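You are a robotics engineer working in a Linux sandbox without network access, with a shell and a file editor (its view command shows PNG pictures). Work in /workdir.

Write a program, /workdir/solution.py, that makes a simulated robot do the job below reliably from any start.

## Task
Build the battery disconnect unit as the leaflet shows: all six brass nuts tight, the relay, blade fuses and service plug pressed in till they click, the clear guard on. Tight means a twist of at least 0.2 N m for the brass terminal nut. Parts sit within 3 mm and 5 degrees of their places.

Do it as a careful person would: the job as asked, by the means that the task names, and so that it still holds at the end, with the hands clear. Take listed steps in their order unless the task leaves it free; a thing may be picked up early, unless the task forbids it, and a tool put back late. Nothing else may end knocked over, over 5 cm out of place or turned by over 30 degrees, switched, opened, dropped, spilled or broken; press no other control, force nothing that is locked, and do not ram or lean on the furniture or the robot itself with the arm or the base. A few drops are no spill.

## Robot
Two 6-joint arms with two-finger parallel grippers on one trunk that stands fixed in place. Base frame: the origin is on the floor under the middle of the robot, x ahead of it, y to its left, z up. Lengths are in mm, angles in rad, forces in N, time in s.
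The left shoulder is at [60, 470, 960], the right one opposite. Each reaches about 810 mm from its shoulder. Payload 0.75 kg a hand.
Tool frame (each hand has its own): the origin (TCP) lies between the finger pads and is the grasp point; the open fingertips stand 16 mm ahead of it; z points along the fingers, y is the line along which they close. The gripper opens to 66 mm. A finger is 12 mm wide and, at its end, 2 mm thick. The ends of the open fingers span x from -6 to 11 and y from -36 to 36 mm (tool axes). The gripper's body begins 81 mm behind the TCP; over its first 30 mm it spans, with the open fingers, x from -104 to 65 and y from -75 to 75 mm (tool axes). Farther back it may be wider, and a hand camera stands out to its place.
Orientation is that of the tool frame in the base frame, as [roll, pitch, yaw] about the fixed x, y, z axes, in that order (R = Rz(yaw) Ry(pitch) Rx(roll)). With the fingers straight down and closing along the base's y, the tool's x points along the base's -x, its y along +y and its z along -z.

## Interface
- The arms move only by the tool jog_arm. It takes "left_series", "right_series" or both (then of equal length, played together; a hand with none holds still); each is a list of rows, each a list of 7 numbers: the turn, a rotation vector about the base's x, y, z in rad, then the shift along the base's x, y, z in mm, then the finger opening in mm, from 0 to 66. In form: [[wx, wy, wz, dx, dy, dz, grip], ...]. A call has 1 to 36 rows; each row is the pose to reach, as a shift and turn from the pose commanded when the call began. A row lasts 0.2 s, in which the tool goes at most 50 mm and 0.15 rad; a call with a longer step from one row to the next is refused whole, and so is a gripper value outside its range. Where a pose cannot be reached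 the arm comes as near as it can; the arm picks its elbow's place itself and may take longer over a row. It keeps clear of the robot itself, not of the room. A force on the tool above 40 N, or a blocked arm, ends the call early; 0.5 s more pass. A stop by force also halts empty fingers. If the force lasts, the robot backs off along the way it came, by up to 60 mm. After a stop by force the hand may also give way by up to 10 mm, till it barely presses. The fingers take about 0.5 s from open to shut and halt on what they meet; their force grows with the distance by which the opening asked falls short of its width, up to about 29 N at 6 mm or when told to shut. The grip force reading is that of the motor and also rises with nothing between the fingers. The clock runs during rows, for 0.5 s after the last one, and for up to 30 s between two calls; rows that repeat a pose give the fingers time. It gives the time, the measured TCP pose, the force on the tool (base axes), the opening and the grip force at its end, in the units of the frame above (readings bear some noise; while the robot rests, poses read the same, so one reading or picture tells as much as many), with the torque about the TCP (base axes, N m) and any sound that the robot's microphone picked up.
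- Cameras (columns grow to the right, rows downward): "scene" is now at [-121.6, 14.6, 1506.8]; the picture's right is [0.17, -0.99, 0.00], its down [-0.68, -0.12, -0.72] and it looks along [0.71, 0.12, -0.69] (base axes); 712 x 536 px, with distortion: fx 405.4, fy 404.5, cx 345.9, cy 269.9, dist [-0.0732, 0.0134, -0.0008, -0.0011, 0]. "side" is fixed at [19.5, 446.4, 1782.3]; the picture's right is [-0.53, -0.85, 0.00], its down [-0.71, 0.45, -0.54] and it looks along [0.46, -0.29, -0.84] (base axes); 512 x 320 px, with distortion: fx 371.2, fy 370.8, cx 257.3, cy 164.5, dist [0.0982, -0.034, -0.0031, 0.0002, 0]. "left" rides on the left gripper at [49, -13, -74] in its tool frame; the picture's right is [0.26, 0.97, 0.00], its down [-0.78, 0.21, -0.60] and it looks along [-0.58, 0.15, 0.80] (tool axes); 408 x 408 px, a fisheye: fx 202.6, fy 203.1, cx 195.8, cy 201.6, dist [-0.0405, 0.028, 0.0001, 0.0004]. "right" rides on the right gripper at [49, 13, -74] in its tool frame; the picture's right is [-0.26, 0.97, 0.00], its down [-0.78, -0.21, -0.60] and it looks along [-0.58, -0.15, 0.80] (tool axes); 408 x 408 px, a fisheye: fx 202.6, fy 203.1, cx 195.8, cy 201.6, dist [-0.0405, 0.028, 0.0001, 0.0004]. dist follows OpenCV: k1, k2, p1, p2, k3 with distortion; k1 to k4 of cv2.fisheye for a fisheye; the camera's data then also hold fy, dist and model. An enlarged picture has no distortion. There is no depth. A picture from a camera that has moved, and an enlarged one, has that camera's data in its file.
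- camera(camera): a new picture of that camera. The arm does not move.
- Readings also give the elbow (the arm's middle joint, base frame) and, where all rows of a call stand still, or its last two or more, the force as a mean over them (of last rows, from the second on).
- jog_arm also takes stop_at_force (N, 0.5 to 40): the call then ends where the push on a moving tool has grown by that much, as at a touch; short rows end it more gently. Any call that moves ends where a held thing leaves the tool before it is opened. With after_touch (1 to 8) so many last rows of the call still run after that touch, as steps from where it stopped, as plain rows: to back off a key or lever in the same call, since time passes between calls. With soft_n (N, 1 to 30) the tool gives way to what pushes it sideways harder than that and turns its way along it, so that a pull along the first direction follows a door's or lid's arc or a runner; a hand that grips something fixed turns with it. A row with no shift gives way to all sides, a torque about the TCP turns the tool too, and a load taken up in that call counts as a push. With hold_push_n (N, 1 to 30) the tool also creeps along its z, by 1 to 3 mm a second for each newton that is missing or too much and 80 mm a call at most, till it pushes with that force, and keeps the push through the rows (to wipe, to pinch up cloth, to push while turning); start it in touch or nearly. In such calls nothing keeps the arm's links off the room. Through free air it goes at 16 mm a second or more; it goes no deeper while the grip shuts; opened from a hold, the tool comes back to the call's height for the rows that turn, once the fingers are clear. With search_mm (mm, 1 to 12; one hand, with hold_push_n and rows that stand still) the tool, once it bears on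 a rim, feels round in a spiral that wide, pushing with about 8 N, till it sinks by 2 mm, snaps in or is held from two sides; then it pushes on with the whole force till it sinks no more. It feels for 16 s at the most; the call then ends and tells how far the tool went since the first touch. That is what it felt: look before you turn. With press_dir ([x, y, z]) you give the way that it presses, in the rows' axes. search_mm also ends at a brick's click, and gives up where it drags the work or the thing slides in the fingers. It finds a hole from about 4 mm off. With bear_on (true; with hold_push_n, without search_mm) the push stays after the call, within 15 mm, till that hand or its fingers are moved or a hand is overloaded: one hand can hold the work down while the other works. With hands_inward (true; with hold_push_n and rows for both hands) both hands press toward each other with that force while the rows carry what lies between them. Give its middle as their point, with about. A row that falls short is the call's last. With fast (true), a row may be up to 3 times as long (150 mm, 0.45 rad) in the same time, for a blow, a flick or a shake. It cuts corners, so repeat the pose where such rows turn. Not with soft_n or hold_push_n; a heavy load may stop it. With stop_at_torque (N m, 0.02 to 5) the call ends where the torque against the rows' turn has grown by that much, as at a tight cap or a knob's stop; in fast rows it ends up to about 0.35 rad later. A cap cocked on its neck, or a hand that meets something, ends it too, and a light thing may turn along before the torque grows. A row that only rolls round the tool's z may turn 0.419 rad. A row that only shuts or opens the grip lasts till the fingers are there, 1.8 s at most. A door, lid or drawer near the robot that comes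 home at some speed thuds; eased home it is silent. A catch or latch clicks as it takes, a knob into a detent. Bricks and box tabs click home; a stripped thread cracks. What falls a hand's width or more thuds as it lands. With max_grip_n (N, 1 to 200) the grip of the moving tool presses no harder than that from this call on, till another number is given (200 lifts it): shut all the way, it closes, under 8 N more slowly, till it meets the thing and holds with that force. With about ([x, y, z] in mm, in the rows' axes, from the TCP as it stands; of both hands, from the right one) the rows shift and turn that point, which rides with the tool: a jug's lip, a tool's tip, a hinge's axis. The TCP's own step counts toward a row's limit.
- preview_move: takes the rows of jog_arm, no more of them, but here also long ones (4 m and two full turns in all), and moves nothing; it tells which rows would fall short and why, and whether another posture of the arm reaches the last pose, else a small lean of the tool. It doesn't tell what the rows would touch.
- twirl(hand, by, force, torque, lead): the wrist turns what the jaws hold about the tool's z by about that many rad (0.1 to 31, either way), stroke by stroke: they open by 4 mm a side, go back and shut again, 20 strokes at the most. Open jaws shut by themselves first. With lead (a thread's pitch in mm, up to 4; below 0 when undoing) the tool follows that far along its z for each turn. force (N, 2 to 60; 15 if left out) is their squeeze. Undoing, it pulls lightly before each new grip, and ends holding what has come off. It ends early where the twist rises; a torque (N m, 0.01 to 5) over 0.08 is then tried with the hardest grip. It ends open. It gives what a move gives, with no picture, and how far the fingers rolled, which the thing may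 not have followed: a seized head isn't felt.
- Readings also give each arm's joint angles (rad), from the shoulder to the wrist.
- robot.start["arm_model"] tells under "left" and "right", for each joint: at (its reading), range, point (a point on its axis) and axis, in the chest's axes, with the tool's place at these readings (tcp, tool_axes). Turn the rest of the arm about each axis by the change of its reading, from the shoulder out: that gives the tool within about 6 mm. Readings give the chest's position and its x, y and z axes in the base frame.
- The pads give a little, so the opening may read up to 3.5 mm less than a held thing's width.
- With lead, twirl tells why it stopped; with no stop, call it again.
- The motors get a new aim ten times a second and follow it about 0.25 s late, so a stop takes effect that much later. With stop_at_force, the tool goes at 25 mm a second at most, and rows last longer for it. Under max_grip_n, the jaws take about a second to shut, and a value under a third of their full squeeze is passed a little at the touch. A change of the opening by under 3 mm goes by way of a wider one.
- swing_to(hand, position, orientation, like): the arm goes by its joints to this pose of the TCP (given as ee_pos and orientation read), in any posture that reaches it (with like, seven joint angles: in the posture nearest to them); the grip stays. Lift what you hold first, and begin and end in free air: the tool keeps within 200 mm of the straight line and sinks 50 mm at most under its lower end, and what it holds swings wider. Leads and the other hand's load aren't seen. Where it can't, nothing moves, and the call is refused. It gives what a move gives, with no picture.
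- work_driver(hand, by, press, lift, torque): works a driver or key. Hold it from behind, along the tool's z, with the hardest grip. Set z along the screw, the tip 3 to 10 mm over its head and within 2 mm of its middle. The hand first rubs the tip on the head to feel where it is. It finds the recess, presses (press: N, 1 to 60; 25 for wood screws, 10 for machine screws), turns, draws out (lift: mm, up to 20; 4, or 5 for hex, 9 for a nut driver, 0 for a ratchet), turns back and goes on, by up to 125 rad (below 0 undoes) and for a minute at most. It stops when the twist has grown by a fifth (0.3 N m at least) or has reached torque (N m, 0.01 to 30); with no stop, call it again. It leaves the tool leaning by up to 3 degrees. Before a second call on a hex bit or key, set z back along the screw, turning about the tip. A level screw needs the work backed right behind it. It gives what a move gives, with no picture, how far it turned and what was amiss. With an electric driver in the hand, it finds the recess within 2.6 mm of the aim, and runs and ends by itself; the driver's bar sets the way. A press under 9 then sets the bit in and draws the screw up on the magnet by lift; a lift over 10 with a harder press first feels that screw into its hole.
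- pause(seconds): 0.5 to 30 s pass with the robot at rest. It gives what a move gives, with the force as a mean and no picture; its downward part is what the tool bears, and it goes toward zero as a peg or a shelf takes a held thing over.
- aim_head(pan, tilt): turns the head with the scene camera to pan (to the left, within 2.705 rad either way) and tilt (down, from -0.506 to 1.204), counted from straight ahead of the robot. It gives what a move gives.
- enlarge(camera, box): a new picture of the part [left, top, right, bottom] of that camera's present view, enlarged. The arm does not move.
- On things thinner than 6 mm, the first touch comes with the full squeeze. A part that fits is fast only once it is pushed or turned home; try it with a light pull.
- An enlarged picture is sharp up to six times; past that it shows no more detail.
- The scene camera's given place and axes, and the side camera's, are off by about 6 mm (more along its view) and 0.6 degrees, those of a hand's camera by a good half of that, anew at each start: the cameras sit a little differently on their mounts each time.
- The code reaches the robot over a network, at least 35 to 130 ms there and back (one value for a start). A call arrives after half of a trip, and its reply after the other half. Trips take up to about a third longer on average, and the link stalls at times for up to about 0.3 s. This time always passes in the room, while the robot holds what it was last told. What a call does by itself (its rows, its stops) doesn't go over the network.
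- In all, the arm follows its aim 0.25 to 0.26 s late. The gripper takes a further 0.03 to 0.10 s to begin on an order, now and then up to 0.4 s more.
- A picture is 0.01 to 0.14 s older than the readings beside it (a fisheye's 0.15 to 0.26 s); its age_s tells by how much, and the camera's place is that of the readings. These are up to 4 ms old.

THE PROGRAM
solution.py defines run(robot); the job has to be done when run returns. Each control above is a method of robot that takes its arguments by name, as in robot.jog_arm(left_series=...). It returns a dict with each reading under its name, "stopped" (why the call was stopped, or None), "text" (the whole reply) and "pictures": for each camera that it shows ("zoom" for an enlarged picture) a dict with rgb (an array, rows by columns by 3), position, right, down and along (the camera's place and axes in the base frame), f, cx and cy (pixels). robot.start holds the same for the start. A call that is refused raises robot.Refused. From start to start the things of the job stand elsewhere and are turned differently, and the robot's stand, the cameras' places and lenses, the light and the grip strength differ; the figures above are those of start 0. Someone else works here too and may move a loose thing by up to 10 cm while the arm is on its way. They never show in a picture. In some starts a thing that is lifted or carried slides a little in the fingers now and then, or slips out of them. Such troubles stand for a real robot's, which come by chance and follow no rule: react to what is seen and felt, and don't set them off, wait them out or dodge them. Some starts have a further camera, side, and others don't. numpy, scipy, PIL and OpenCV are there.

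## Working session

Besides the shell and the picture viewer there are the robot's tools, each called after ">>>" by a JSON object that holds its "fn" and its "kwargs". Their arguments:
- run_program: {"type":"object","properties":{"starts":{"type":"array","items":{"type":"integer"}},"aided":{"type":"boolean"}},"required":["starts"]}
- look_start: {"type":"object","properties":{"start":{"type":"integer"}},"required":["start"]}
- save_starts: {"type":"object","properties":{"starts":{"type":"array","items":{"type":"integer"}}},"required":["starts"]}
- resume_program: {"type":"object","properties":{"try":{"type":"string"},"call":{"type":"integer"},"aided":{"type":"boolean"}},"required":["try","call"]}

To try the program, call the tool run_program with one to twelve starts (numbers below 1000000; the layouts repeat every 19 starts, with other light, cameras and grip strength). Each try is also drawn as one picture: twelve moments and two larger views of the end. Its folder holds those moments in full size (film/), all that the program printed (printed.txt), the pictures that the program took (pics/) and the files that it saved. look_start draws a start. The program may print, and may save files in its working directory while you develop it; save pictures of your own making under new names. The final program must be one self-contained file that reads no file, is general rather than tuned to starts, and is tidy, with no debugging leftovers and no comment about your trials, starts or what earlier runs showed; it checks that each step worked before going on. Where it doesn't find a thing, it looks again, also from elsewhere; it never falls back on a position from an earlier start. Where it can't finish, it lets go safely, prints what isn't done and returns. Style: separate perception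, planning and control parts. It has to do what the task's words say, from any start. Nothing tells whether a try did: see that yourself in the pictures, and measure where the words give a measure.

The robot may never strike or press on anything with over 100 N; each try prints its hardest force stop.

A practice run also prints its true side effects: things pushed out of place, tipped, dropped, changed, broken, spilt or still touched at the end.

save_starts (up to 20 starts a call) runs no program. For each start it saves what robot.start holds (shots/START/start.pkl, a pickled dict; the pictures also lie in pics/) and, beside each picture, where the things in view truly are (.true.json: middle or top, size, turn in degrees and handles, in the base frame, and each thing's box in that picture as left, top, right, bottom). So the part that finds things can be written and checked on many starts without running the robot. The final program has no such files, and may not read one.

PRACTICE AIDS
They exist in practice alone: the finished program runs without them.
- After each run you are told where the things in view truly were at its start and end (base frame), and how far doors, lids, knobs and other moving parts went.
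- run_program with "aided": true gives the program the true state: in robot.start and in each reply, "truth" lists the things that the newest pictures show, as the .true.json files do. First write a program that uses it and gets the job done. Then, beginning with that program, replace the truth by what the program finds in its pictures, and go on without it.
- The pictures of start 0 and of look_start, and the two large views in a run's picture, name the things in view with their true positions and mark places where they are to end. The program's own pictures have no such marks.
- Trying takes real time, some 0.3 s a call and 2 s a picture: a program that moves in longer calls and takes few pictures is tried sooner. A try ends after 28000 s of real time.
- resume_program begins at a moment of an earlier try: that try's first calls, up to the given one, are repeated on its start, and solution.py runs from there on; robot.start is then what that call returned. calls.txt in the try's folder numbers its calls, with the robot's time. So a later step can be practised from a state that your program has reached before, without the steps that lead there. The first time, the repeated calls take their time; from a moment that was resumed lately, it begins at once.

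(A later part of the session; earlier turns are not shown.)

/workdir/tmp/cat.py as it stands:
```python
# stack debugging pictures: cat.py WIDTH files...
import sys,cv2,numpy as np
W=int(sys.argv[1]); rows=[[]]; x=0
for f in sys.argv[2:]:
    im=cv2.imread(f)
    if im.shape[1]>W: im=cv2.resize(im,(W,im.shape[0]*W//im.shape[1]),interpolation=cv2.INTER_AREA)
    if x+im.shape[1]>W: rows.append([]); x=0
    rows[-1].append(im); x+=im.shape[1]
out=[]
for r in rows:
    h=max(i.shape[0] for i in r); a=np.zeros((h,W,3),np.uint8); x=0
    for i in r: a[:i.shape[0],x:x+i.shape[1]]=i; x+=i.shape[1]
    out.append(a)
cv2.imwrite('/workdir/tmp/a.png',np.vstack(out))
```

```bash
cd /workdir; ls runs/047_start112 | head -40 | tr '\n' ' '; ./py tmp/cat.py 1400 runs/047_start112/f005_inspect.jpg runs/047_start112/f007_stock.jpg runs/047_start112/f021_stock.jpg; grep -n -A200 "== back left nut$" runs/047_start117/printed.txt | cut -c1-210 | head -90
```

```text
calls.txt ck_0080_cal.pkl f001_inspect.jpg f002_refit.jpg f003_refit.jpg f004_refit.jpg f005_inspect.jpg f006_chassis.jpg f007_stock.jpg f008_stock.jpg f009_inspect.jpg f010_refit.jpg f011_refit.jpg f012_refit.jpg f013_inspect.jpg f014_refit.jpg f015_refit.jpg f016_refit.jpg f017_inspect.jpg f018_refit.jpg f019_refit.jpg f020_refit.jpg f021_stock.jpg f022_stock.jpg f023_stock.jpg f024_stock.jpg f025_stock.jpg f026_stock.jpg f027_chassis.jpg f028_stock.jpg f029_stock.jpg f030_stock.jpg f031_stock.jpg f032_stock.jpg f033_stock.jpg f034_stock.jpg f035_chassis.jpg f036_stock.jpg f037_stock.jpg f038_stock.jpg 87:[287 475s c67 f46] == back left nut
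88-   chassis q 0.59 [ 0.03 -0.   -0.  ]
89-[288 475s c67 f47] plan 0.4 (True, 'left')
90-[292 488s c68 f48] take nut left off 1.0 2.4 tilt 14 up 0.0
91-   at grasp [ 0.3  -0.24  0.61  0.04  0.07  0.15] width 24.9 26.8 31.2
92-   held q 0.61 [ 0.89 -0.23 -1.2   0.03 -0.06 -3.21]
93-   held q 0.64 [ 0.2   0.   -0.25 -0.45 -1.05 -0.66]
94-   aim [-0.07 -0.07  0.12  0.31 -0.02  0.04] [ 0.1   0.34 -0.67]
95-   enter 0 9.8 [-0.09  0.15  7.68  0.   -0.17  0.09] [ 1.4 -1.6 10.7]
96-   left q 0.67 [-0.57  0.33  0.62  0.01 -0.39  1.28]
97-[308 509s c69 f52] seated back left nut True [-0.48 -0.49  8.29] lean 0.4 []
98-[308 509s c69 f52] == back left nut tight
99-   left q 0.63 [ 1.   -0.32  0.08 -0.87 -1.23 -0.68]
100-[312 522s c70 f53] strokes left 46 tilt 0 [0.58 0.06 8.28]
101-   stroke brisk 0 337/338 24.8 24.3 False [-14.5  15.1  -2.9] [ 0.23 -0.43 -1.46]
102-   stroke brisk 0 337/338 25.2 25.1 False [ 20.2 -19.8   0.3] [ 0.28 -0.57 -1.46]
103-   stroke brisk 0 337/338 25.0 24.7 False [ 8.8 -9.7 -0.3] [-0.05 -0.15  0.89]
104-   stroke brisk 0 337/338 25.1 24.3 False [ 4.3 -5.9  0.1] [ 1.04 -1.17  1.28]
105-   stroke brisk 0 337/338 26.0 26.0 False [-8.   8.4  0.3] [-0.86 -0.03 -0.98]
106-   stroke brisk 0 194/195 23.9 23.9 False [ 11.2 -12.1   5.8] [-1.46  2.33  1.52]
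107-   ! 346 jog_arm None stopped in row 18 (left hand): the force on the tool passed its limit at 40 N (the readings are from after the stop); the commanded pose is now the measured one
108-   stroke plain 0 114/255 25.4 24.3 True [ 6.2 -6.7 -1.2] [-6.07  0.19  0.99]
109-   stroke wary 0 45/45 25.7 25.7 False [-0.3 -1.7  7.7] [-1.26 -1.09  0.51]
110-   stroke plain 0 196/255 26.0 23.9 True [ 6.3 -7.   0.1] [-0.54 -1.12 -0.45]
111-   ! 360 jog_arm None stopped in row 21 (left hand): the arm was blocked (hand on something outside); the commanded pose is now the measured one
112-   ! 363 jog_arm None stopped in row 11 (left hand): the arm was blocked (hand on something outside); the commanded pose is now the measured one
113-   ! 368 jog_arm None stopped in row 23 (left hand): the arm was blocked (hand on something outside); the commanded pose is now the measured one
114-   ! 371 jog_arm None stopped in row 20 (left hand): the arm was blocked (hand on something outside); the commanded pose is now the measured one
115-   stroke wary 0 20/45 24.4 21.8 True [ 7.5 -7.8 -0.9] [ 2.47 -1.7  -0.65]
116-   miss glide back_off [-1.6   1.48 -4.45  0.45  0.32  0.24] q [ 0.81  0.88  0.81 -0.06  1.46  2.55] dq [ 0.71  1.32 12.32 -1.59 -4.12  5.03] way [-1. -1. -1.  1.  1. -1.] F [ 22.3 -24.   -0.9]
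117-   left q 0.58 [ 1.26  9.82  2.62 -0.21  0.1  -8.68]
118-[385 698s c70 f54] screwed 6.9 turns 2 True [1.84 9.88 2.62]
119-Trouble: the back left nut did not get tight.
120-[385 698s c70 f54] trouble
121-   chassis q 0.08 [-0.62 -0.12 -0.63]
122-   shows nut 0.44
123-   left q 0.62 [-0.36  1.06 -2.03  1.02 -0.22  0.2 ]
124-[404 722s c73 f57] strokes left 46 tilt 0 [ 1.48 10.94  0.59]
125-   stroke plain 0 16/255 25.9 23.9 True [ 8.9 -8.8 -0.1] [-0.48 -1.41  0.03]
126-   stroke wary 0 30/45 25.7 25.6 True [ 8.  -8.   0.2] [-0.73 -4.49 -0.03]
127-   left q 0.60 [-0.2  -0.55  0.58 -0.61  0.07 -0.72]
128-[419 742s c73 f58] screwed 0.8 turns 2 True [ 1.27 10.38  0.58]
129-[419 742s c73 f58] == back middle nut
130-   chassis q 0.08 [-0.5  -0.22 -0.73]
131-[420 742s c74 f59] plan 2.0 (True, 'left')
132-[423 746s c75 f60] take nut left off 1.1 1.5 tilt 30 up 0.0
133-   at grasp [ 0.58  0.03  0.77  0.09 -0.28 -0.01] width 25.0 26.8 30.9
134-   held q 0.65 [ 0.45 -0.31 -2.11  0.34 -0.78  0.71]
135-   held q 0.65 [-0.12 -0.08  0.01  0.22 -0.08  0.08]
136-   aim [ 0.51  1.76 -1.13  0.28  0.19  0.15] [ 0.47  1.7  -0.82]
137-   aim [-0.25 -1.22 -0.64  0.29  0.   -0.05] [ 0.24  0.61 -1.57]
138-   enter 0 9.8 [ 0.91  0.34  4.66  0.01  0.06 -0.17] [ 1.3 -0.3  4.7]
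139-   left q 0.08 [ 1.23 -0.62 -0.58 -1.83 -2.73 -4.54]
140-[442 767s c76 f65] seated back middle nut False [1.29 1.33 4.44] lean 3.3 []
141-Trouble: the nut is not where it was left.
142-[442 767s c76 f65] trouble
143-   chassis q 0.08 [-0.61 -0.14 -0.6 ]
144-   shows nut 0.45
145-   shows nut 0.10
146-   gone: nut
147-   chassis q 0.08 [-0.58 -0.12 -0.6 ]
148-[463 793s c86 f69] plan 4.2 (True, 'left')
149-[466 806s c87 f70] take nut left off 1.0 1.2 tilt 31 up 0.0
150-   at grasp [-0.31 -0.12 -0.5  -0.12 -0.01  0.26] width 25.1 26.8 30.5
151-   held q 0.65 [-0.3  -0.15  0.3   0.27  0.24 -0.57]
152-   held q 0.61 [-0.02  0.09 -0.03 -0.06 -0.36  0.24]
153-   aim [-0.31 -0.1   0.79  0.29  0.35 -0.05] [-0.18 -0.69  0.34]
154-   enter 0 9.8 [-0.36 -1.16  3.5  -0.13  0.35 -0.09] [-2.2  3.7  4.1]
155-   left q 0.10 [ 3.83 -0.67 -1.31 -3.27 -1.67 -0.41]
156-[482 826s c88 f74] seated back middle nut False [-0.35  2.61  1.79] lean 3.4 []
157-Trouble: the nut is not where it was left.
158-[482 826s c88 f74] trouble
159-   chassis q 0.08 [-0.57 -0.28 -0.66]
160-   shows nut 0.45
161-   chassis q 0.08 [-0.52 -0.26 -0.71]
162-[503 862s c109 f78] plan inf None
163-[506 878s c115 f79] plan inf None
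164-[509 884s c120 f80] plan inf None
165-[512 892s c126 f81] plan inf None
166-[515 899s c132 f82] plan inf None
167-[518 906s c137 f83] plan inf None
168-[521 913s c143 f84] plan inf None
169-[524 920s c149 f85] plan inf None
170-[527 927s c153 f86] plan inf None
171-[530 933s c158 f87] plan inf None
172-Trouble: there is no way to get the back middle nut into its place.
173-[533 939s c160 f88] trouble
174-   chassis q 0.08 [-0.57 -0.24 -0.68]
175-   chassis q 0.08 [-0.5  -0.28 -0.72]
176-[551 950s c167 f91] plan inf None
```

View /workdir/tmp/a.png

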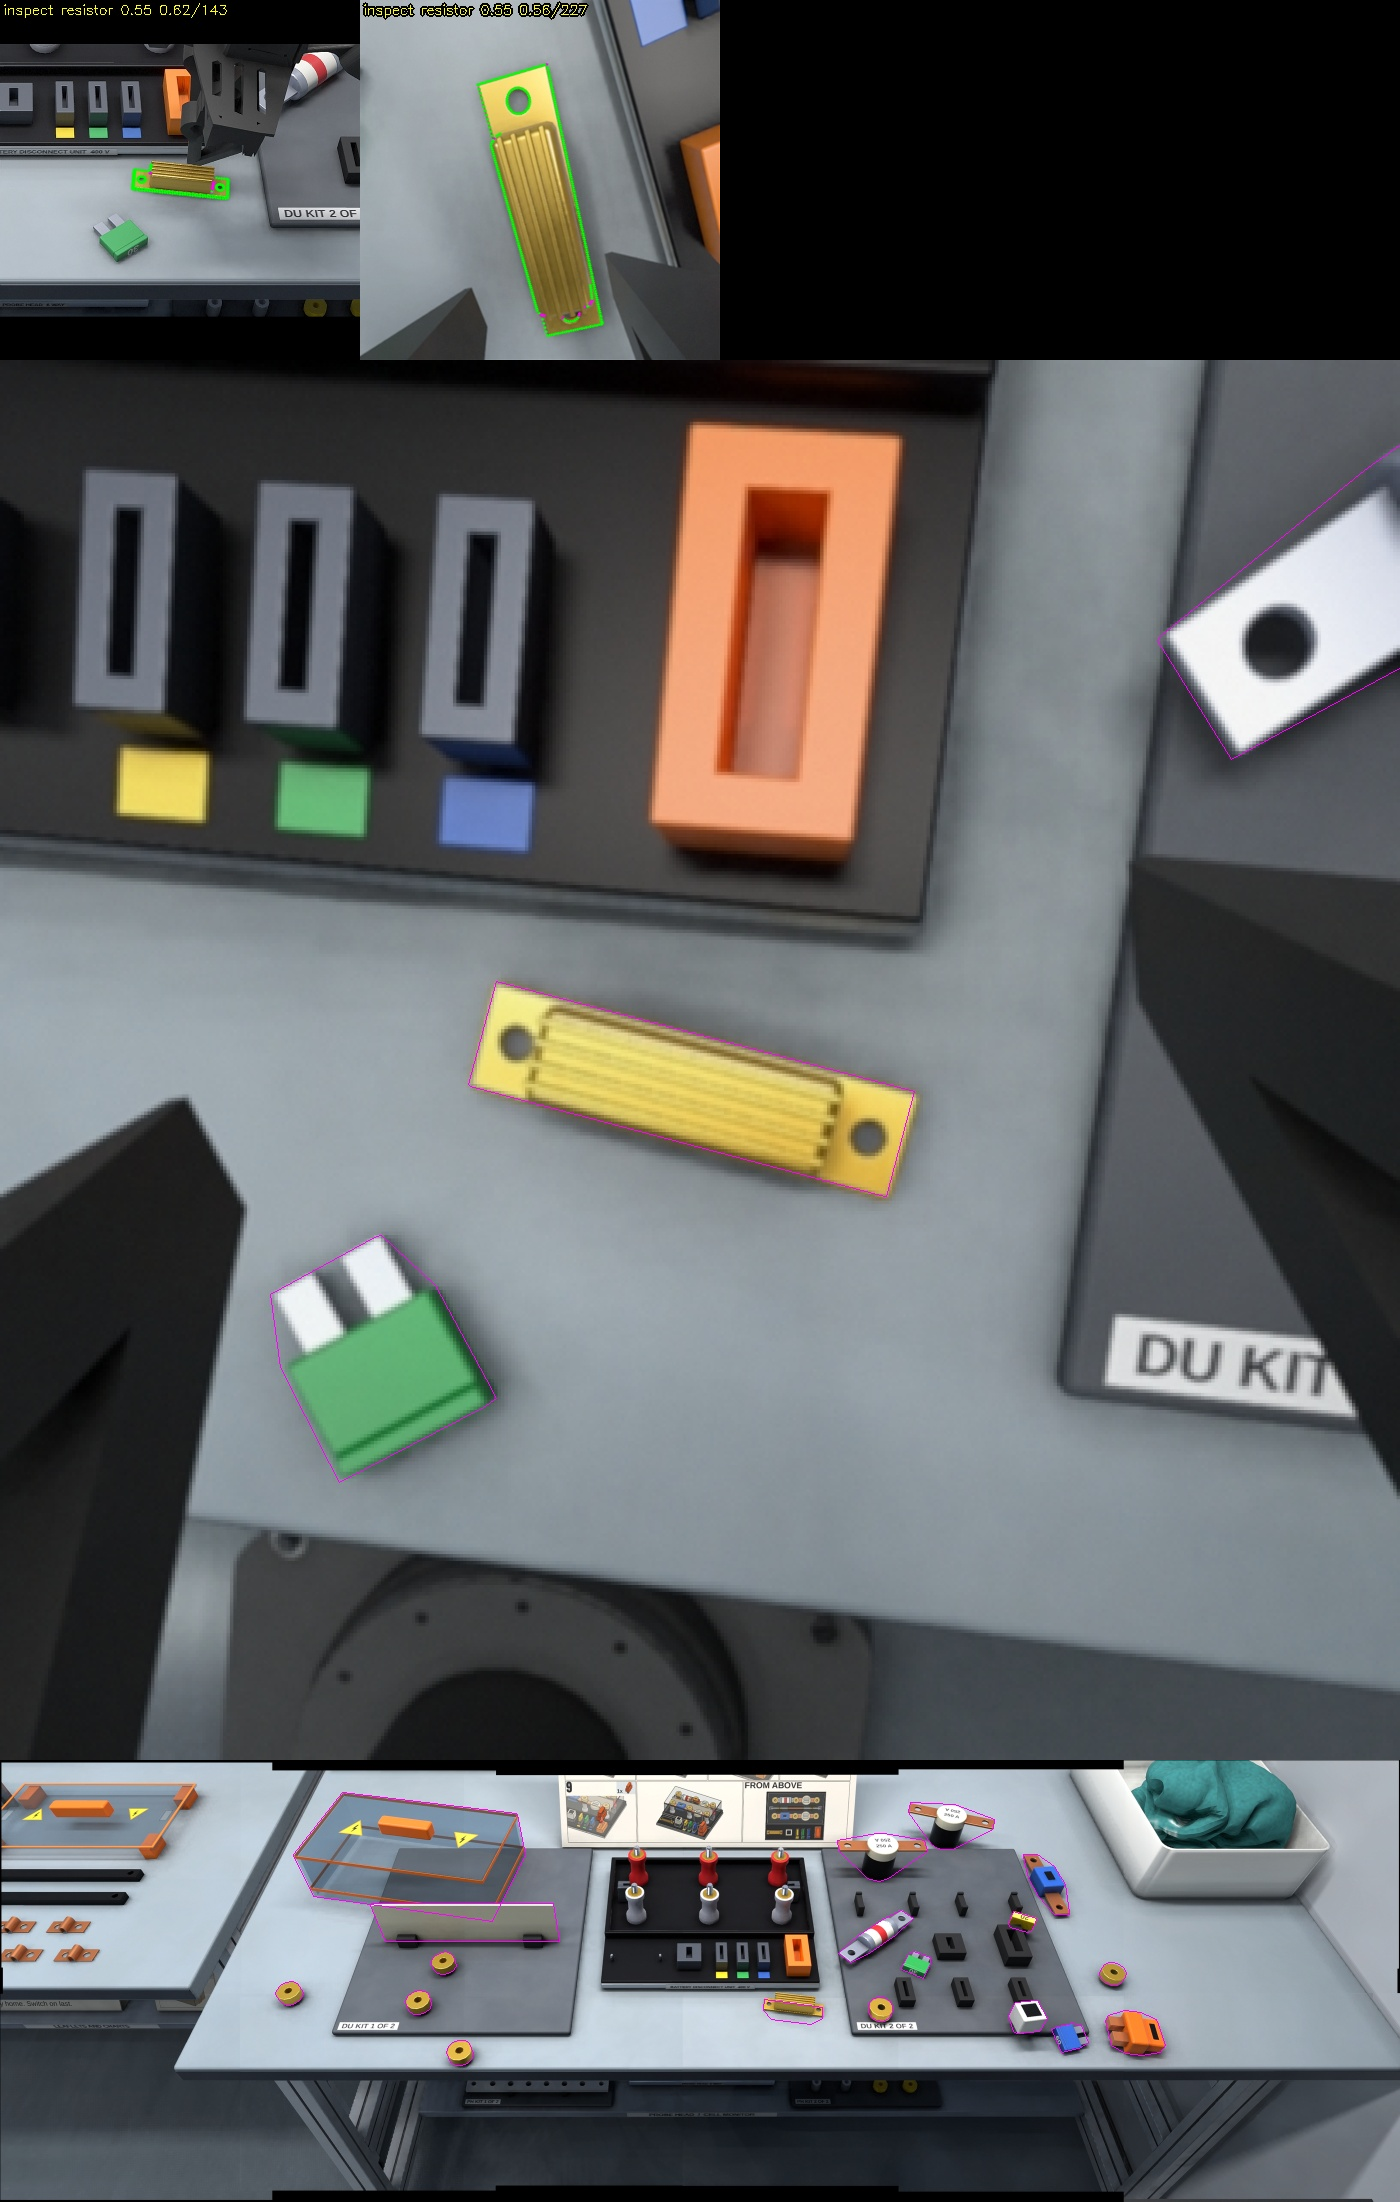

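```bash
cd /workdir; wc -l src/*; cat src/j_skills.py src/k_job.py
```

```text
      0 src/__pycache__
    322 src/a_geometry.py
    136 src/b_kinematics.py
    275 src/c_fitting.py
    199 src/d_models.py
    212 src/e_search.py
    254 src/f_world.py
    242 src/g_control.py
    194 src/h_sight.py
      6 src/head.txt
    198 src/i_holds.py
    351 src/i_planning.py
    312 src/j_skills.py
    215 src/k_job.py
   2916 total
from i_planning import *  # build: drop

# ----------------------------------------------------------------------------
# Control: the skills
# ----------------------------------------------------------------------------

TWIST = 0.24        # a nut is turned till it resists with this torque (N m)
USUAL_TURNS = 6.3   # from the tip of its stud to where a nut bears
TOW_FORCE = 7.0     # what each hand pulls with to slide the chassis (N)


class Worker:
    """The robot at its bench."""

    def __init__(self, robot):
        self.link, self.world = Link(robot), World()
        self.arms = [Arm(self.link, side) for side in SIDES]
        self.eyes, self.planner = Eyes(self.link, self.world, self.arms), Planner(self.world, self.arms)

    def say(self, *words):  # build: drop
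        print(f"[{self.link.calls} {self.link.readings['clock']:.0f}s c{__import__('time').process_time():.0f} f{__import__('rig')._n[0]}]", *words)  # build: drop

    # Getting about

    @staticmethod
    def rest_posture(arm):
        return arm.chain.solve(make_pose(tool_axes(0, 0, math.pi), (270, -610 * arm.chain.sign, 1020)))

    def clear_view(self):
        """Takes both arms out of the head's view, before anything is known of the bench."""
        for arm in self.arms:
            arm.resync()
        for arm in self.arms:
            arm.glide([self.planner.lifted(arm, arm.joints(), 1020), self.rest_posture(arm)])

    def travel(self, arm, q, opening=None):
        opening = arm.opening if opening is None else opening
        arm.glide(self.planner.route(arm, q, max(opening, arm.width()), arm.held), 120 if arm.held else 190, opening)

    def park(self, arm):
        if np.abs(arm.joints() - self.rest_posture(arm)).max() > 0.1:
            self.travel(arm, self.rest_posture(arm))

    def make_way(self, arm=None):
        for other in self.arms:
            if other is not arm:
                self.park(other)

    def back_off(self, arm, upward=False):
        """Draws the hand back along its fingers, or straight up, as far as the arm allows."""
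        T = arm.pose()
        poses = np.array([shift(z=LIFT * share) @ T if upward else backed(T, HOVER * share) for share in np.linspace(1, 0.3, 8)])
        arm.glide(arm.line(poses[np.argmax(np.r_[joint_slack(arm.model.solve(poses[:-1])) > -0.05, True])]), 60)

    def calibrate(self, arm, views=9):
        """Looks at the chassis from the postures in which the arm's model is least sure."""
        lookouts = self.planner.lookouts(arm, apply(self.world.chassis.pose, (0, 0, 40)))
        for _ in range(2 * views):
            if len(arm.model.sightings) >= views or not lookouts:
                break
            if arm.model.sightings:
                k = np.argmax([np.linalg.slogdet(arm.model.doubt(q))[1] - 0.15 * norm(q - arm.joints()) for q in lookouts])
            else:
                k = np.argmin([arm.model.pose(q)[2, 2] + abs(q[3]) + abs(q[5]) / 3 for q in lookouts])
            self.travel(arm, lookouts.pop(k), WIDEST)
            self.eyes.take_bearings(arm)
        if len(arm.model.sightings) < 4:
            raise Trouble(f"the {arm.side} hand's camera could not find the chassis")
        self.say("calibrated", len(arm.model.sightings), np.abs(arm.model.misses()[:, :3]).max(1))  # build: drop
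        self.park(arm)

    def look_from_near(self, point):
        """Brings the nearer arm's camera to where it sees a point well. Gives the arm."""
        arm = min(self.arms, key=lambda arm: norm(arm.chain.shoulder - point))
        lookouts = self.planner.lookouts(arm, point)
        if not lookouts:
            raise Trouble("no hand can get a look at that spot")
        self.make_way(arm)
        self.travel(arm, min(lookouts, key=lambda q: norm((arm.model.pose(q) @ arm.model.mount())[:3, 3] - point - 100 * UP)), WIDEST)
        return arm

    # Taking and leaving

    def take(self, move):
        """Picks a thing up. Tells whether it lay as the move was planned for; if not, it is left lying."""
        arm, thing, planned = move.arm, move.thing, move.thing.pose
        self.make_way(arm)
        self.travel(arm, arm.model.solve(backed(planned @ move.pick)), move.opening)
        if not self.eyes.inspect(thing, arm):
            raise Lost(thing)
        far, turn = thing.kind.off(thing.pose, planned)
        T = self.planner.off_the_ground(thing, thing.pose @ move.pick, move.opening)
        self.say("take", thing.kind.name, arm.side, "off %.1f %.1f tilt %.0f up %.1f" % (far, turn / DEG, 180 - tilt_of(T) / DEG, (T - thing.pose @ move.pick)[2, 3]))  # build: drop
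        if far > 4 or turn > 9 * DEG or joint_slack(arm.model.solve(T)) < -0.005:
            return False
        if move.width == BLADE:     # so thin an edge is caught only with a fingertip on the ground
            T = shift(z=-2.5) @ T
        arm.approach(T, HOVER - 10)
        found = inverse(arm.pose()) @ thing.pose
        print("   at grasp", difference(arm.pose(), T) * [1, 1, 1, 57, 57, 57], end=" ")  # build: drop
        arm.grip(0)
        print("width", arm.width(), move.width, self.link.readings[arm.side + "_finger_force"])  # build: drop
        skewed = not np.allclose(move.pick, move.hold)
        if not -5 < arm.width() - move.width < 3 + 8 * skewed:
            raise Trouble(f"the fingers did not close on the {thing.kind.name}")
        centre = apply(found @ move.hold, PINCH)
        centred = shift(y=-centre[1]) @ found
        arm.held = Held(thing, turned_about(centred, rotation_between((found @ move.hold)[:3, 1], Y_AXIS), centre * (1, 0, 1)), arm.width() - 8 * skewed, thing.pose)
        self.lift(arm)
        if not self.eyes.see_held(arm, [centred, blend(centred, arm.held.grasp, 0.5)] * skewed):
            raise Trouble(f"the {thing.kind.name} is not in the hand as it should be")
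        return True

    def lift(self, arm):
        """Lifts the thing just taken. If the shoulder can't do that so far out, the thing is first drawn nearer along the ground."""
        for _ in range(4):
            T = arm.pose()
            if shoulder_load(arm.joints(), arm.held.thing.kind.weight) < SURE_LIFT:
                break
            arm.follow(arm.paced(arm.line(shift(z=14) @ T), 12))
            self.say("test lift %.2f" % shoulder_load(arm.joints(), arm.held.thing.kind.weight), (arm.pose() - T)[:3, 3], arm.force())  # build: drop
            if (arm.pose() - T)[2, 3] > 9:
                break
            arm.follow(arm.paced(arm.line(shift(*20 * unit((arm.chain.shoulder - T[:3, 3]) * (1, 1, 0)) + 4 * UP) @ T), 6))
            self.say("drawn", (arm.pose() - T)[:3, 3], arm.force())  # build: drop
        self.back_off(arm, upward=True)

    def let_go(self, arm):
        arm.held = None
        arm.grip(arm.width() + 9)
        self.back_off(arm)

    def set_down(self, arm, pose):
        """Puts the held thing on the bench."""
        thing = arm.held.thing
        self.travel(arm, arm.model.solve(shift(z=25) @ pose @ inverse(arm.held.grasp)))
        self.eyes.see_held(arm)
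        T = self.planner.off_the_ground(thing, shift(z=-0.8) @ pose @ inverse(arm.held.grasp), arm.width() + 5)
        arm.glide(arm.line(shift(z=15) @ T, T), 30)
        self.let_go(arm)
        if not (self.eyes.see_left(arm, thing) or self.eyes.inspect(thing, arm)):
            raise Lost(thing, "is not where it was set down")

    # Fitting

    def aim(self, arm, goal, place):
        """Brings the held thing just over its goal on the chassis. Gives the chassis' pose as the arm's model sees it."""
        chassis, over = self.world.chassis.pose, shift(z=place.depth + 5) @ goal
        if not self.eyes.see_held(arm):
            raise Trouble(f"the {place.name} is not in the hand as it should be")
        for _ in range(3):
            T = chassis @ over @ inverse(arm.held.grasp)
            arm.glide(arm.line(T), 30)
            arm.confirm(T, 9.0)
            chassis = self.eyes.see_seat(arm, apply(chassis @ goal, place.sights))
            change = difference(chassis @ over @ inverse(arm.held.grasp), T)
            print("   aim", change * [1, 1, 1, 57, 57, 57], difference(chassis, self.world.chassis.pose)[:3])  # build: drop
            if norm(change[:3]) < 1.5 and norm(change[3:]) < 1.5 * DEG:
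                break
        return chassis

    @staticmethod
    def height_over(arm, pose):
        return (arm.held.thing.pose - pose)[2, 3]

    def enter(self, arm, chassis, goal, place):
        """Lowers the held thing onto its place, a little aside at each new attempt. Tells whether it went in."""
        height = functools.partial(self.height_over, arm, chassis @ goal)
        for k in range(6):
            aside = shift(*0.55 * math.sqrt(k) * np.array([math.cos(2.4 * k), math.sin(2.4 * k)]))
            above, below = (chassis @ aside @ shift(z=place.depth + z) @ goal @ inverse(arm.held.grasp) for z in (4.5, -place.entered - 3.5))
            if k:
                arm.follow(arm.paced(arm.line(above), 12))
                print("   lifted %.1f" % (height() - place.depth), arm.force())  # build: drop
                if place.kind is NUT and height() < place.depth + 1.2:      # the thread has taken it
                    arm.ease()
                    return True
            arm.follow(arm.paced(arm.line(above, below), 12))
            print("   enter", k, place.depth, difference(inverse(chassis) @ arm.held.thing.pose, goal) * [1, 1, 1, 57, 57, 57], arm.force())  # build: drop
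            if height() < place.depth - place.entered + 0.25 * min(k, 3):
                return True
        return False

    def push_home(self, arm, chassis, goal, place):
        """Takes the held thing down to its goal, and presses it there till it clicks, if it is one that does. Tells whether it got there."""
        for force in (0, 6, 12, 17, 22, 27) if place.clicks else () if place.kind is NUT else (2, 8):
            stop = arm.press(chassis @ goal @ inverse(arm.held.grasp), force)
            print("   press", force, difference(inverse(chassis) @ arm.held.thing.pose, goal) * [1, 1, 1, 57, 57, 57], arm.force(), self.link.sounds)  # build: drop
            if stop or "snap" in self.link.sounds or not place.clicks and self.height_over(arm, chassis @ goal) < 2.4:
                break
        return place.kind is NUT or self.height_over(arm, chassis @ goal) < 3.2 or "snap" in self.link.sounds

    def seat(self, arm, goal, place):
        """Puts the held thing into its place, at the pose goal on the chassis, and lets go of it."""
        thing = arm.held.thing
        for _ in range(4):
            over = self.world.chassis.pose @ shift(z=place.depth + 16) @ goal
            self.travel(arm, arm.model.solve(over @ inverse(arm.held.grasp)))
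            chassis = self.aim(arm, goal, place)
            self.link.sounds.clear()
            entered = self.enter(arm, chassis, goal, place)
            if entered and self.push_home(arm, chassis, goal, place):
                break
            arm.glide(arm.line(shift(z=(over - thing.pose)[2, 3]) @ arm.pose()), 30)
            if place.kind is RELAY and not entered:     # from above, it doesn't show which way its blades run
                arm.held, thing.pose = arm.held._replace(grasp=arm.held.grasp @ QUARTER_TURN), thing.pose @ QUARTER_TURN
                cost, goal = self.planner.goal_as_held(arm, place)
                if cost == np.inf:
                    raise Trouble("the relay has to be taken anew, to go in a quarter turn round")
        else:
            raise Trouble(f"the {place.name} did not go in")
        pinch = apply(inverse(arm.held.grasp), PINCH)
        arm.ease()
        self.let_go(arm)
        if place.clicks and "snap" in self.link.sounds:
            thing.pose = self.world.chassis.pose @ goal
        else:
            seen = self.eyes.see_left(arm, thing)
            off, lean = apply(inverse(chassis) @ thing.pose, pinch) - apply(goal, pinch), tilt_of(inverse(chassis @ goal) @ thing.pose)
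            self.say("seated", place.name, seen, off, "lean %.1f" % (lean / DEG), self.link.sounds)  # build: drop
            if not seen:
                raise Lost(thing, "is not where it was left")
            if place.kind is NUT and off[2] < -1.5:
                thing.pose = NUT.look_alikes(thing.pose)[0]
                raise Trouble(f"the {place.name} is upside down")
            if norm(off[:2]) > 3.0 or off[2] > (place.depth - 0.3 if place.kind is NUT else 2.6) or lean > 5 * DEG:
                raise Trouble(f"the {place.name} does not sit in its place")
        thing.place = place

    def screw(self, nut):
        """Turns a nut that sits on its stud, stroke by stroke, till it is tight."""
        end = (self.world.chassis.pose @ nut.place.pose)[:3, 3]
        arm, poses = self.planner.strokes(nut, end)
        self.make_way(arm)
        self.travel(arm, arm.model.solve(backed(shift(*nut.pose[:3, 3]) @ poses[0], 32)), NUT_OPENING)
        if not self.eyes.see_left(arm, nut):
            nut.place = None
            raise Lost(nut, "is no longer on its stud")
        centre, upright = nut.pose[:3, 3].copy(), poses[0, 2, 2] < -0.999
        self.say("strokes", arm.side, len(poses), "tilt %.0f" % (180 - tilt_of(poses[0]) / DEG), centre - end)  # build: drop
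        turns, stops, stop, drop = 0.0, 0, None, PITCH * STROKE_STEP / 360
        while stops < 2 and turns < 1.4 * USUAL_TURNS:
            free, wary = int((centre[2] - end[2] - 1.7) / drop), bool(stop) or turns > 1.2 * USUAL_TURNS
            brisk = upright and free > 8 and not wary
            stroke = shift(*centre) @ (poses[:free] @ shift(PINCH[0]) if brisk else poses[:7 if wary else MOST_ROWS - 1])
            stop = self._stroke(arm, stroke, brisk, wary)
            stops = stops + ("torque grew" in stop) if stop else 0
            turns += (len(stroke) - 1) * STROKE_STEP / 360
            centre[2] = max(centre[2] - drop * (len(stroke) - 1), end[2])
        self.back_off(arm)
        nut.pose = make_pose(nut.pose[:3, :3], np.r_[centre[:2], end[2]])
        seen = self.eyes.see_left(arm, nut)
        self.say("screwed %.1f turns" % turns, stops, seen, nut.pose[:3, 3] - end)  # build: drop
        if stops < 2 or not seen or nut.pose[2, 3] > end[2] + 2.5:
            name, nut.place = nut.place.name, nut.place if nut.pose[2, 3] < end[2] + nut.place.depth - 2 else None
            raise Trouble(f"the {name} did not get tight")

    def _stroke(self, arm, poses, brisk, wary):
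        """Turns the nut through these poses of the tool: if brisk by the wrist alone, if wary slowly, so that
        the twist shows before the fingers slip. Tells why it was stopped, if it was."""
        postures = arm.model.solve(poses)
        back = np.abs(postures[:, 5] - arm.joints()[5]).argmin()
        if back:
            arm.follow(postures[back::-1])
        for attempt in range(4):
            if not arm.near(poses[0], 3.0):
                arm.approach(poses[0], 8)
            if brisk:
                arm.ease(None if attempt else postures[0])
            if arm.near(poses[0], 3.0):
                break
        arm.confirm(poses[0], 4.0)
        arm.grip(0)
        width = arm.width()  # build: drop
        if arm.width() < 20:
            raise Trouble("the fingers missed the nut")
        rows = np.vstack([np.linspace(a, b, 4 if wary else 2)[1:] for a, b in zip(postures, postures[1:])] + [postures[-1]])
        stop = arm.send([np.r_[arm.command[:5], postures[-1, 5]]] if brisk else arm.commands_for(rows), stop_at_torque=TWIST)
        print("   stroke", "brisk" if brisk else "wary" if wary else "plain", attempt, "%.0f/%.0f" % (abs(arm.joints()[5] - postures[0, 5]) / DEG, (len(poses) - 1) * 7.5), width, arm.width(), bool(stop), arm.force(), apply(arm.pose(), PINCH * (not brisk, 0, 1)) - apply(poses[0], PINCH * (not brisk, 0, 1))) if stop or wary or len(poses) > 20 else None  # build: drop
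        arm.grip(NUT_OPENING)
        if brisk and not stop:
            arm.send([np.r_[arm.command[:5], postures[0, 5]]])
        return stop

    def tow(self, goal):
        """Slides the chassis to the pose goal, with a hand on a post at either side."""
        (cost, tools), way = self.planner.tow_holds(goal), (goal - self.world.chassis.pose)[:3, 3]
        if cost == np.inf:
            raise Trouble("the hands can't get hold of the chassis")
        for arm, T in zip(self.arms, tools):
            self.travel(arm, arm.model.solve(backed(T)), 36)
            arm.approach(T, HOVER - 10)
            arm.grip(0)
            self.say("tow grip", arm.width(), arm.joints()[2])  # build: drop
            if not 14 < arm.width() < 27:
                raise Trouble("the fingers did not close on a post")
        shares, commands = np.r_[0, 0, np.linspace(0, 1, int(norm(way) / 3) + 2), 1], {}
        for arm in self.arms:
            postures = arm.model.solve(np.array([shift(*way * share) @ arm.pose() for share in shares]))
            commands[arm] = arm.commands_for(postures) + [arm.give(q, TOW_FORCE * min(1, k / 3) * unit(way)) for k, q in enumerate(postures)]
        play(commands)
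        gone = np.mean([(arm.pose() - T)[:3, 3] for arm, T in zip(self.arms, tools)], 0)
        self.say("towed", way, gone, [arm.force() for arm in self.arms])  # build: drop
        self.world.move_chassis(shift(*gone[:2]) @ self.world.chassis.pose)
        for arm in self.arms:
            arm.ease()
            arm.grip(36)
        for arm in self.arms:
            self.back_off(arm)
        self.make_way()
        if not self.eyes.see_chassis(4.0):
            raise Trouble("the chassis is not where it was left")
from j_skills import *  # build: drop
import contextlib  # build: import

# ----------------------------------------------------------------------------
# The job
# ----------------------------------------------------------------------------

PATCH = np.array(list(itertools.product(*[np.linspace(-80, 80, 9)] * 2, [0])))      # what one look from near takes in, round a spot


class Job(Worker):
    ATTEMPTS = 8

    def __init__(self, robot):
        super().__init__(robot)
        self.done, self.shunned, self.keep_off, self.lost, self.trusted = [], [], [], [], []

    def steps(self):
        """The steps in the leaflet's order, by name."""
        steps = {"chassis": self.bring_chassis}
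        for place in PLACES:
            steps[place.name] = functools.partial(self.fit, place)
            if place.kind is NUT:
                steps[place.name + " tight"] = functools.partial(self.tighten, place)
        return steps

    def run(self):
        try:
            if not self.world.chassis:
                self.prepare()
                __import__("rig").checkpoint(self, "cal")  # build: drop
            for name, step in self.steps().items():
                if name not in self.done:
                    self.say("==", name)  # build: drop
                    self.persist(step)
                    self.done.append(name)
                    __import__("rig").checkpoint(self, name.replace(" ", "_"))  # build: drop
        except Trouble as trouble:
            print(f"Giving up: {trouble}.")
        self.finish()
        left = [name for name in self.steps() if name not in self.done]
        print("Not done: " + ", ".join(left) + "." if left else "The disconnect unit is built.")

    def prepare(self):
        """Finds the bench and the things on it, and learns where the hands truly are."""
        self.clear_view()
        for _ in range(3):
            picture = self.eyes.survey()
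            if self.world.lay_out(picture):
                break
        else:
            raise Trouble("the chassis is not to be seen")
        self.world.find(picture, PARTS)
        for arm in self.arms:
            self.calibrate(arm)

    def persist(self, step):
        """Does a step; after any trouble the hands are cleared and the bench is looked over anew."""
        for attempt in range(self.ATTEMPTS):
            try:
                if attempt:
                    self.recover()
                return step()
            except Trouble as trouble:
                print(f"Trouble: {trouble}.")
                self.lost += [trouble.thing] if isinstance(trouble, Lost) else []
                self.say("trouble")  # build: drop
        raise Trouble("the step failed again and again")

    def clear_hand(self, arm, for_good=False):
        """Sets down what the hand holds, or opens it, and takes it out of the way. What has nowhere to lie stays in it, or for good goes back."""
        if arm.held:
            self.back_off(arm, upward=True)
            self.eyes.see_held(arm)
            rest = self.planner.put_away(arm, self.keep_off)
            if rest is not None or for_good:
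                self.set_down(arm, arm.held.origin if rest is None else rest)
        elif np.abs(arm.joints() - self.rest_posture(arm)).max() > 0.1:
            self.let_go(arm)
        self.park(arm)

    def recover(self):
        lost = [thing for thing in self.world.things if thing in self.lost]
        for thing in lost:
            self.world.forget(thing)
        for arm in self.arms:
            self.clear_hand(arm)
        self.eyes.see_chassis()
        for thing in lost:
            if self.world.over_chassis(thing, 40):
                self.look_for(thing.kind, np.r_[thing.middle()[:2], self.world.bench_z + 45])
        self.make_way()
        self.eyes.take_stock()

    def finish(self):
        for arm, _ in itertools.product(self.arms if self.world.chassis else (), range(3)):
            with contextlib.suppress(Trouble):
                self.clear_hand(arm, True)

    def carry_out(self, move, place=None):
        """Does a planned move, or what of it the thing's true pose allows. A way of taking it that fails is shunned at that spot."""
        arm, thing = move.arm, move.thing
        self.shunned.append(Attempt(thing.kind, thing.middle(), arm, (thing.pose @ move.pick)[:3, :3]))
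        if not self.take(move):
            self.shunned.pop()
            return
        fits = self.planner.putting_costs(arm, move.goal[None])[0] < np.inf
        rest = None if fits else self.planner.put_away(arm, self.keep_off)
        self.say("did not fit", rest is None) if not fits else None  # build: drop
        if rest is None and move.final:
            self.seat(arm, inverse(self.world.chassis.pose) @ move.goal, place)
        else:
            self.set_down(arm, move.goal if rest is None else rest)
        if fits:
            self.shunned.pop()

    def bring_chassis(self):
        """Draws the chassis within both arms' reach, after moving what is in its way or on the wrong side."""
        for _ in range(6):
            goal = self.planner.chassis_goal()
            if norm((goal - self.world.chassis.pose)[:3, 3]) < 12:
                self.keep_off = []
                return
            self.keep_off = [self.planner.lane(goal)]
            self.stage(goal, self.keep_off[0])
            self.make_way()
            self.eyes.take_stock()
            move = self.planner.clearing_move(goal, self.shunned)
            if move:
                self.carry_out(move)
            elif not any(lies_in(thing, self.keep_off[0]) for thing in self.world.things):
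                self.tow(goal)
        raise Trouble("the chassis is not yet within reach")

    def stage(self, goal, lane):
        things = self.planner.allotment(goal)
        for k, place in sorted(((k, p) for k, p in enumerate(PLACES) if p.name in things), key=lambda kp: not lies_in(things[kp[1].name], lane)):
            ends = self.planner.ends(place, goal, self.planner.foreseen(goal, PLACES[:k]))[0]
            for _ in range(5):
                move = self.planner.staging_move(things[place.name], ends, lane, self.shunned)
                if not move:
                    break
                self.carry_out(move)

    def thing_for(self, place):
        """The loose thing that goes to a place. One that is missing is sought anew."""
        for search in (self.recover, functools.partial(self.seek, place.kind), None):
            thing = self.planner.allotment(self.world.chassis.pose).get(place.name)
            if thing:
                return thing
            if search:
                search()
        raise Trouble(f"no {place.kind.name} is to be found")

    def seek(self, kind):
        """Looks for a missing thing with the hands' cameras: on the chassis, then on the bench, first where the head sees least."""
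        self.world.ghosts.clear()
        spots = apply(self.world.bench, [(x, y, MAT + 10) for x in range(-480, 481, 160) for y in (-135, 0, 135)])
        spots = sorted(spots, key=lambda spot: self.eyes.share_seen(self.eyes.head, None, spot + PATCH))
        for spot in [*apply(self.world.chassis.pose, [(x, y, 45) for x in (-70, 70) for y in (-50, 50)]), *spots]:
            if len(self.world.of_kind(kind)) < kind.count:
                self.look_for(kind, spot)

    def look_for(self, kind, spot):
        with contextlib.suppress(Trouble):
            picture = self.eyes.from_hand(self.look_from_near(spot), spot + PATCH, 0)
            self.world.find(picture, [kind], self.eyes.robot(), (spot, 120))
            __import__("rig").keep_scene(picture, self.eyes)  # build: drop

    def ended_in(self, place):
        """Looks whether a thing that was lost has ended in this place, and tells whether it sits there.
        A nut on the stud may have stuck in the thread; turning it will tell, so it is given one chance."""
        goal = self.world.chassis.pose @ place.pose
        there = [thing for thing in self.world.of_kind(place.kind) if not thing.place and norm((thing.pose - goal)[:3, 3]) < 20]
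        if not there:
            self.make_way()
            there = list(filter(None, (self.eyes.see_at(place.kind, shift(z=z) @ goal) for z in (0, place.depth - 2))))[:1]
            self.world.things += there
        for thing in there if place.name not in self.trusted else ():
            off = apply(inverse(goal), thing.pose[:3, 3])
            turn = tilt_of(thing.pose) if place.kind is NUT else place.kind.off(thing.pose, goal)[1]
            if norm(off[:2]) < 3 and off[2] < (place.depth + 1.5 if place.kind is NUT else 2.6) and turn < 6 * DEG:
                self.trusted.append(place.name)
                thing.place = place
                return True
        return False

    def fit(self, place):
        if any(thing.place is place for thing in self.world.things):
            return
        self.eyes.see_chassis(1.0)
        if any(thing.kind is place.kind for thing in self.lost) and self.ended_in(place):
            return
        for arm in self.arms:
            if arm.held and arm.held.thing.kind is place.kind:
                return self.seat(arm, self.planner.goal_as_held(arm, place, True)[1], place)
        for _ in range(10):
            thing = self.thing_for(place)
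            move = self.planner.next_move(thing, place, self.shunned)
            self.say("plan %.1f" % self.planner.cost, move and (move.final, move.arm.side))  # build: drop
            if move:
                self.carry_out(move, place)
            elif not self.eyes.inspect(thing, self.look_from_near(thing.middle())):
                raise Lost(thing)
            if thing.place:
                return
        raise Trouble(f"there is no way to get the {place.name} into its place")

    def tighten(self, place):
        self.fit(place)
        self.screw(next(thing for thing in self.world.things if thing.place is place))


def run(robot):
    Job(robot).run()wc: src/__pycache__: Is a directory
```

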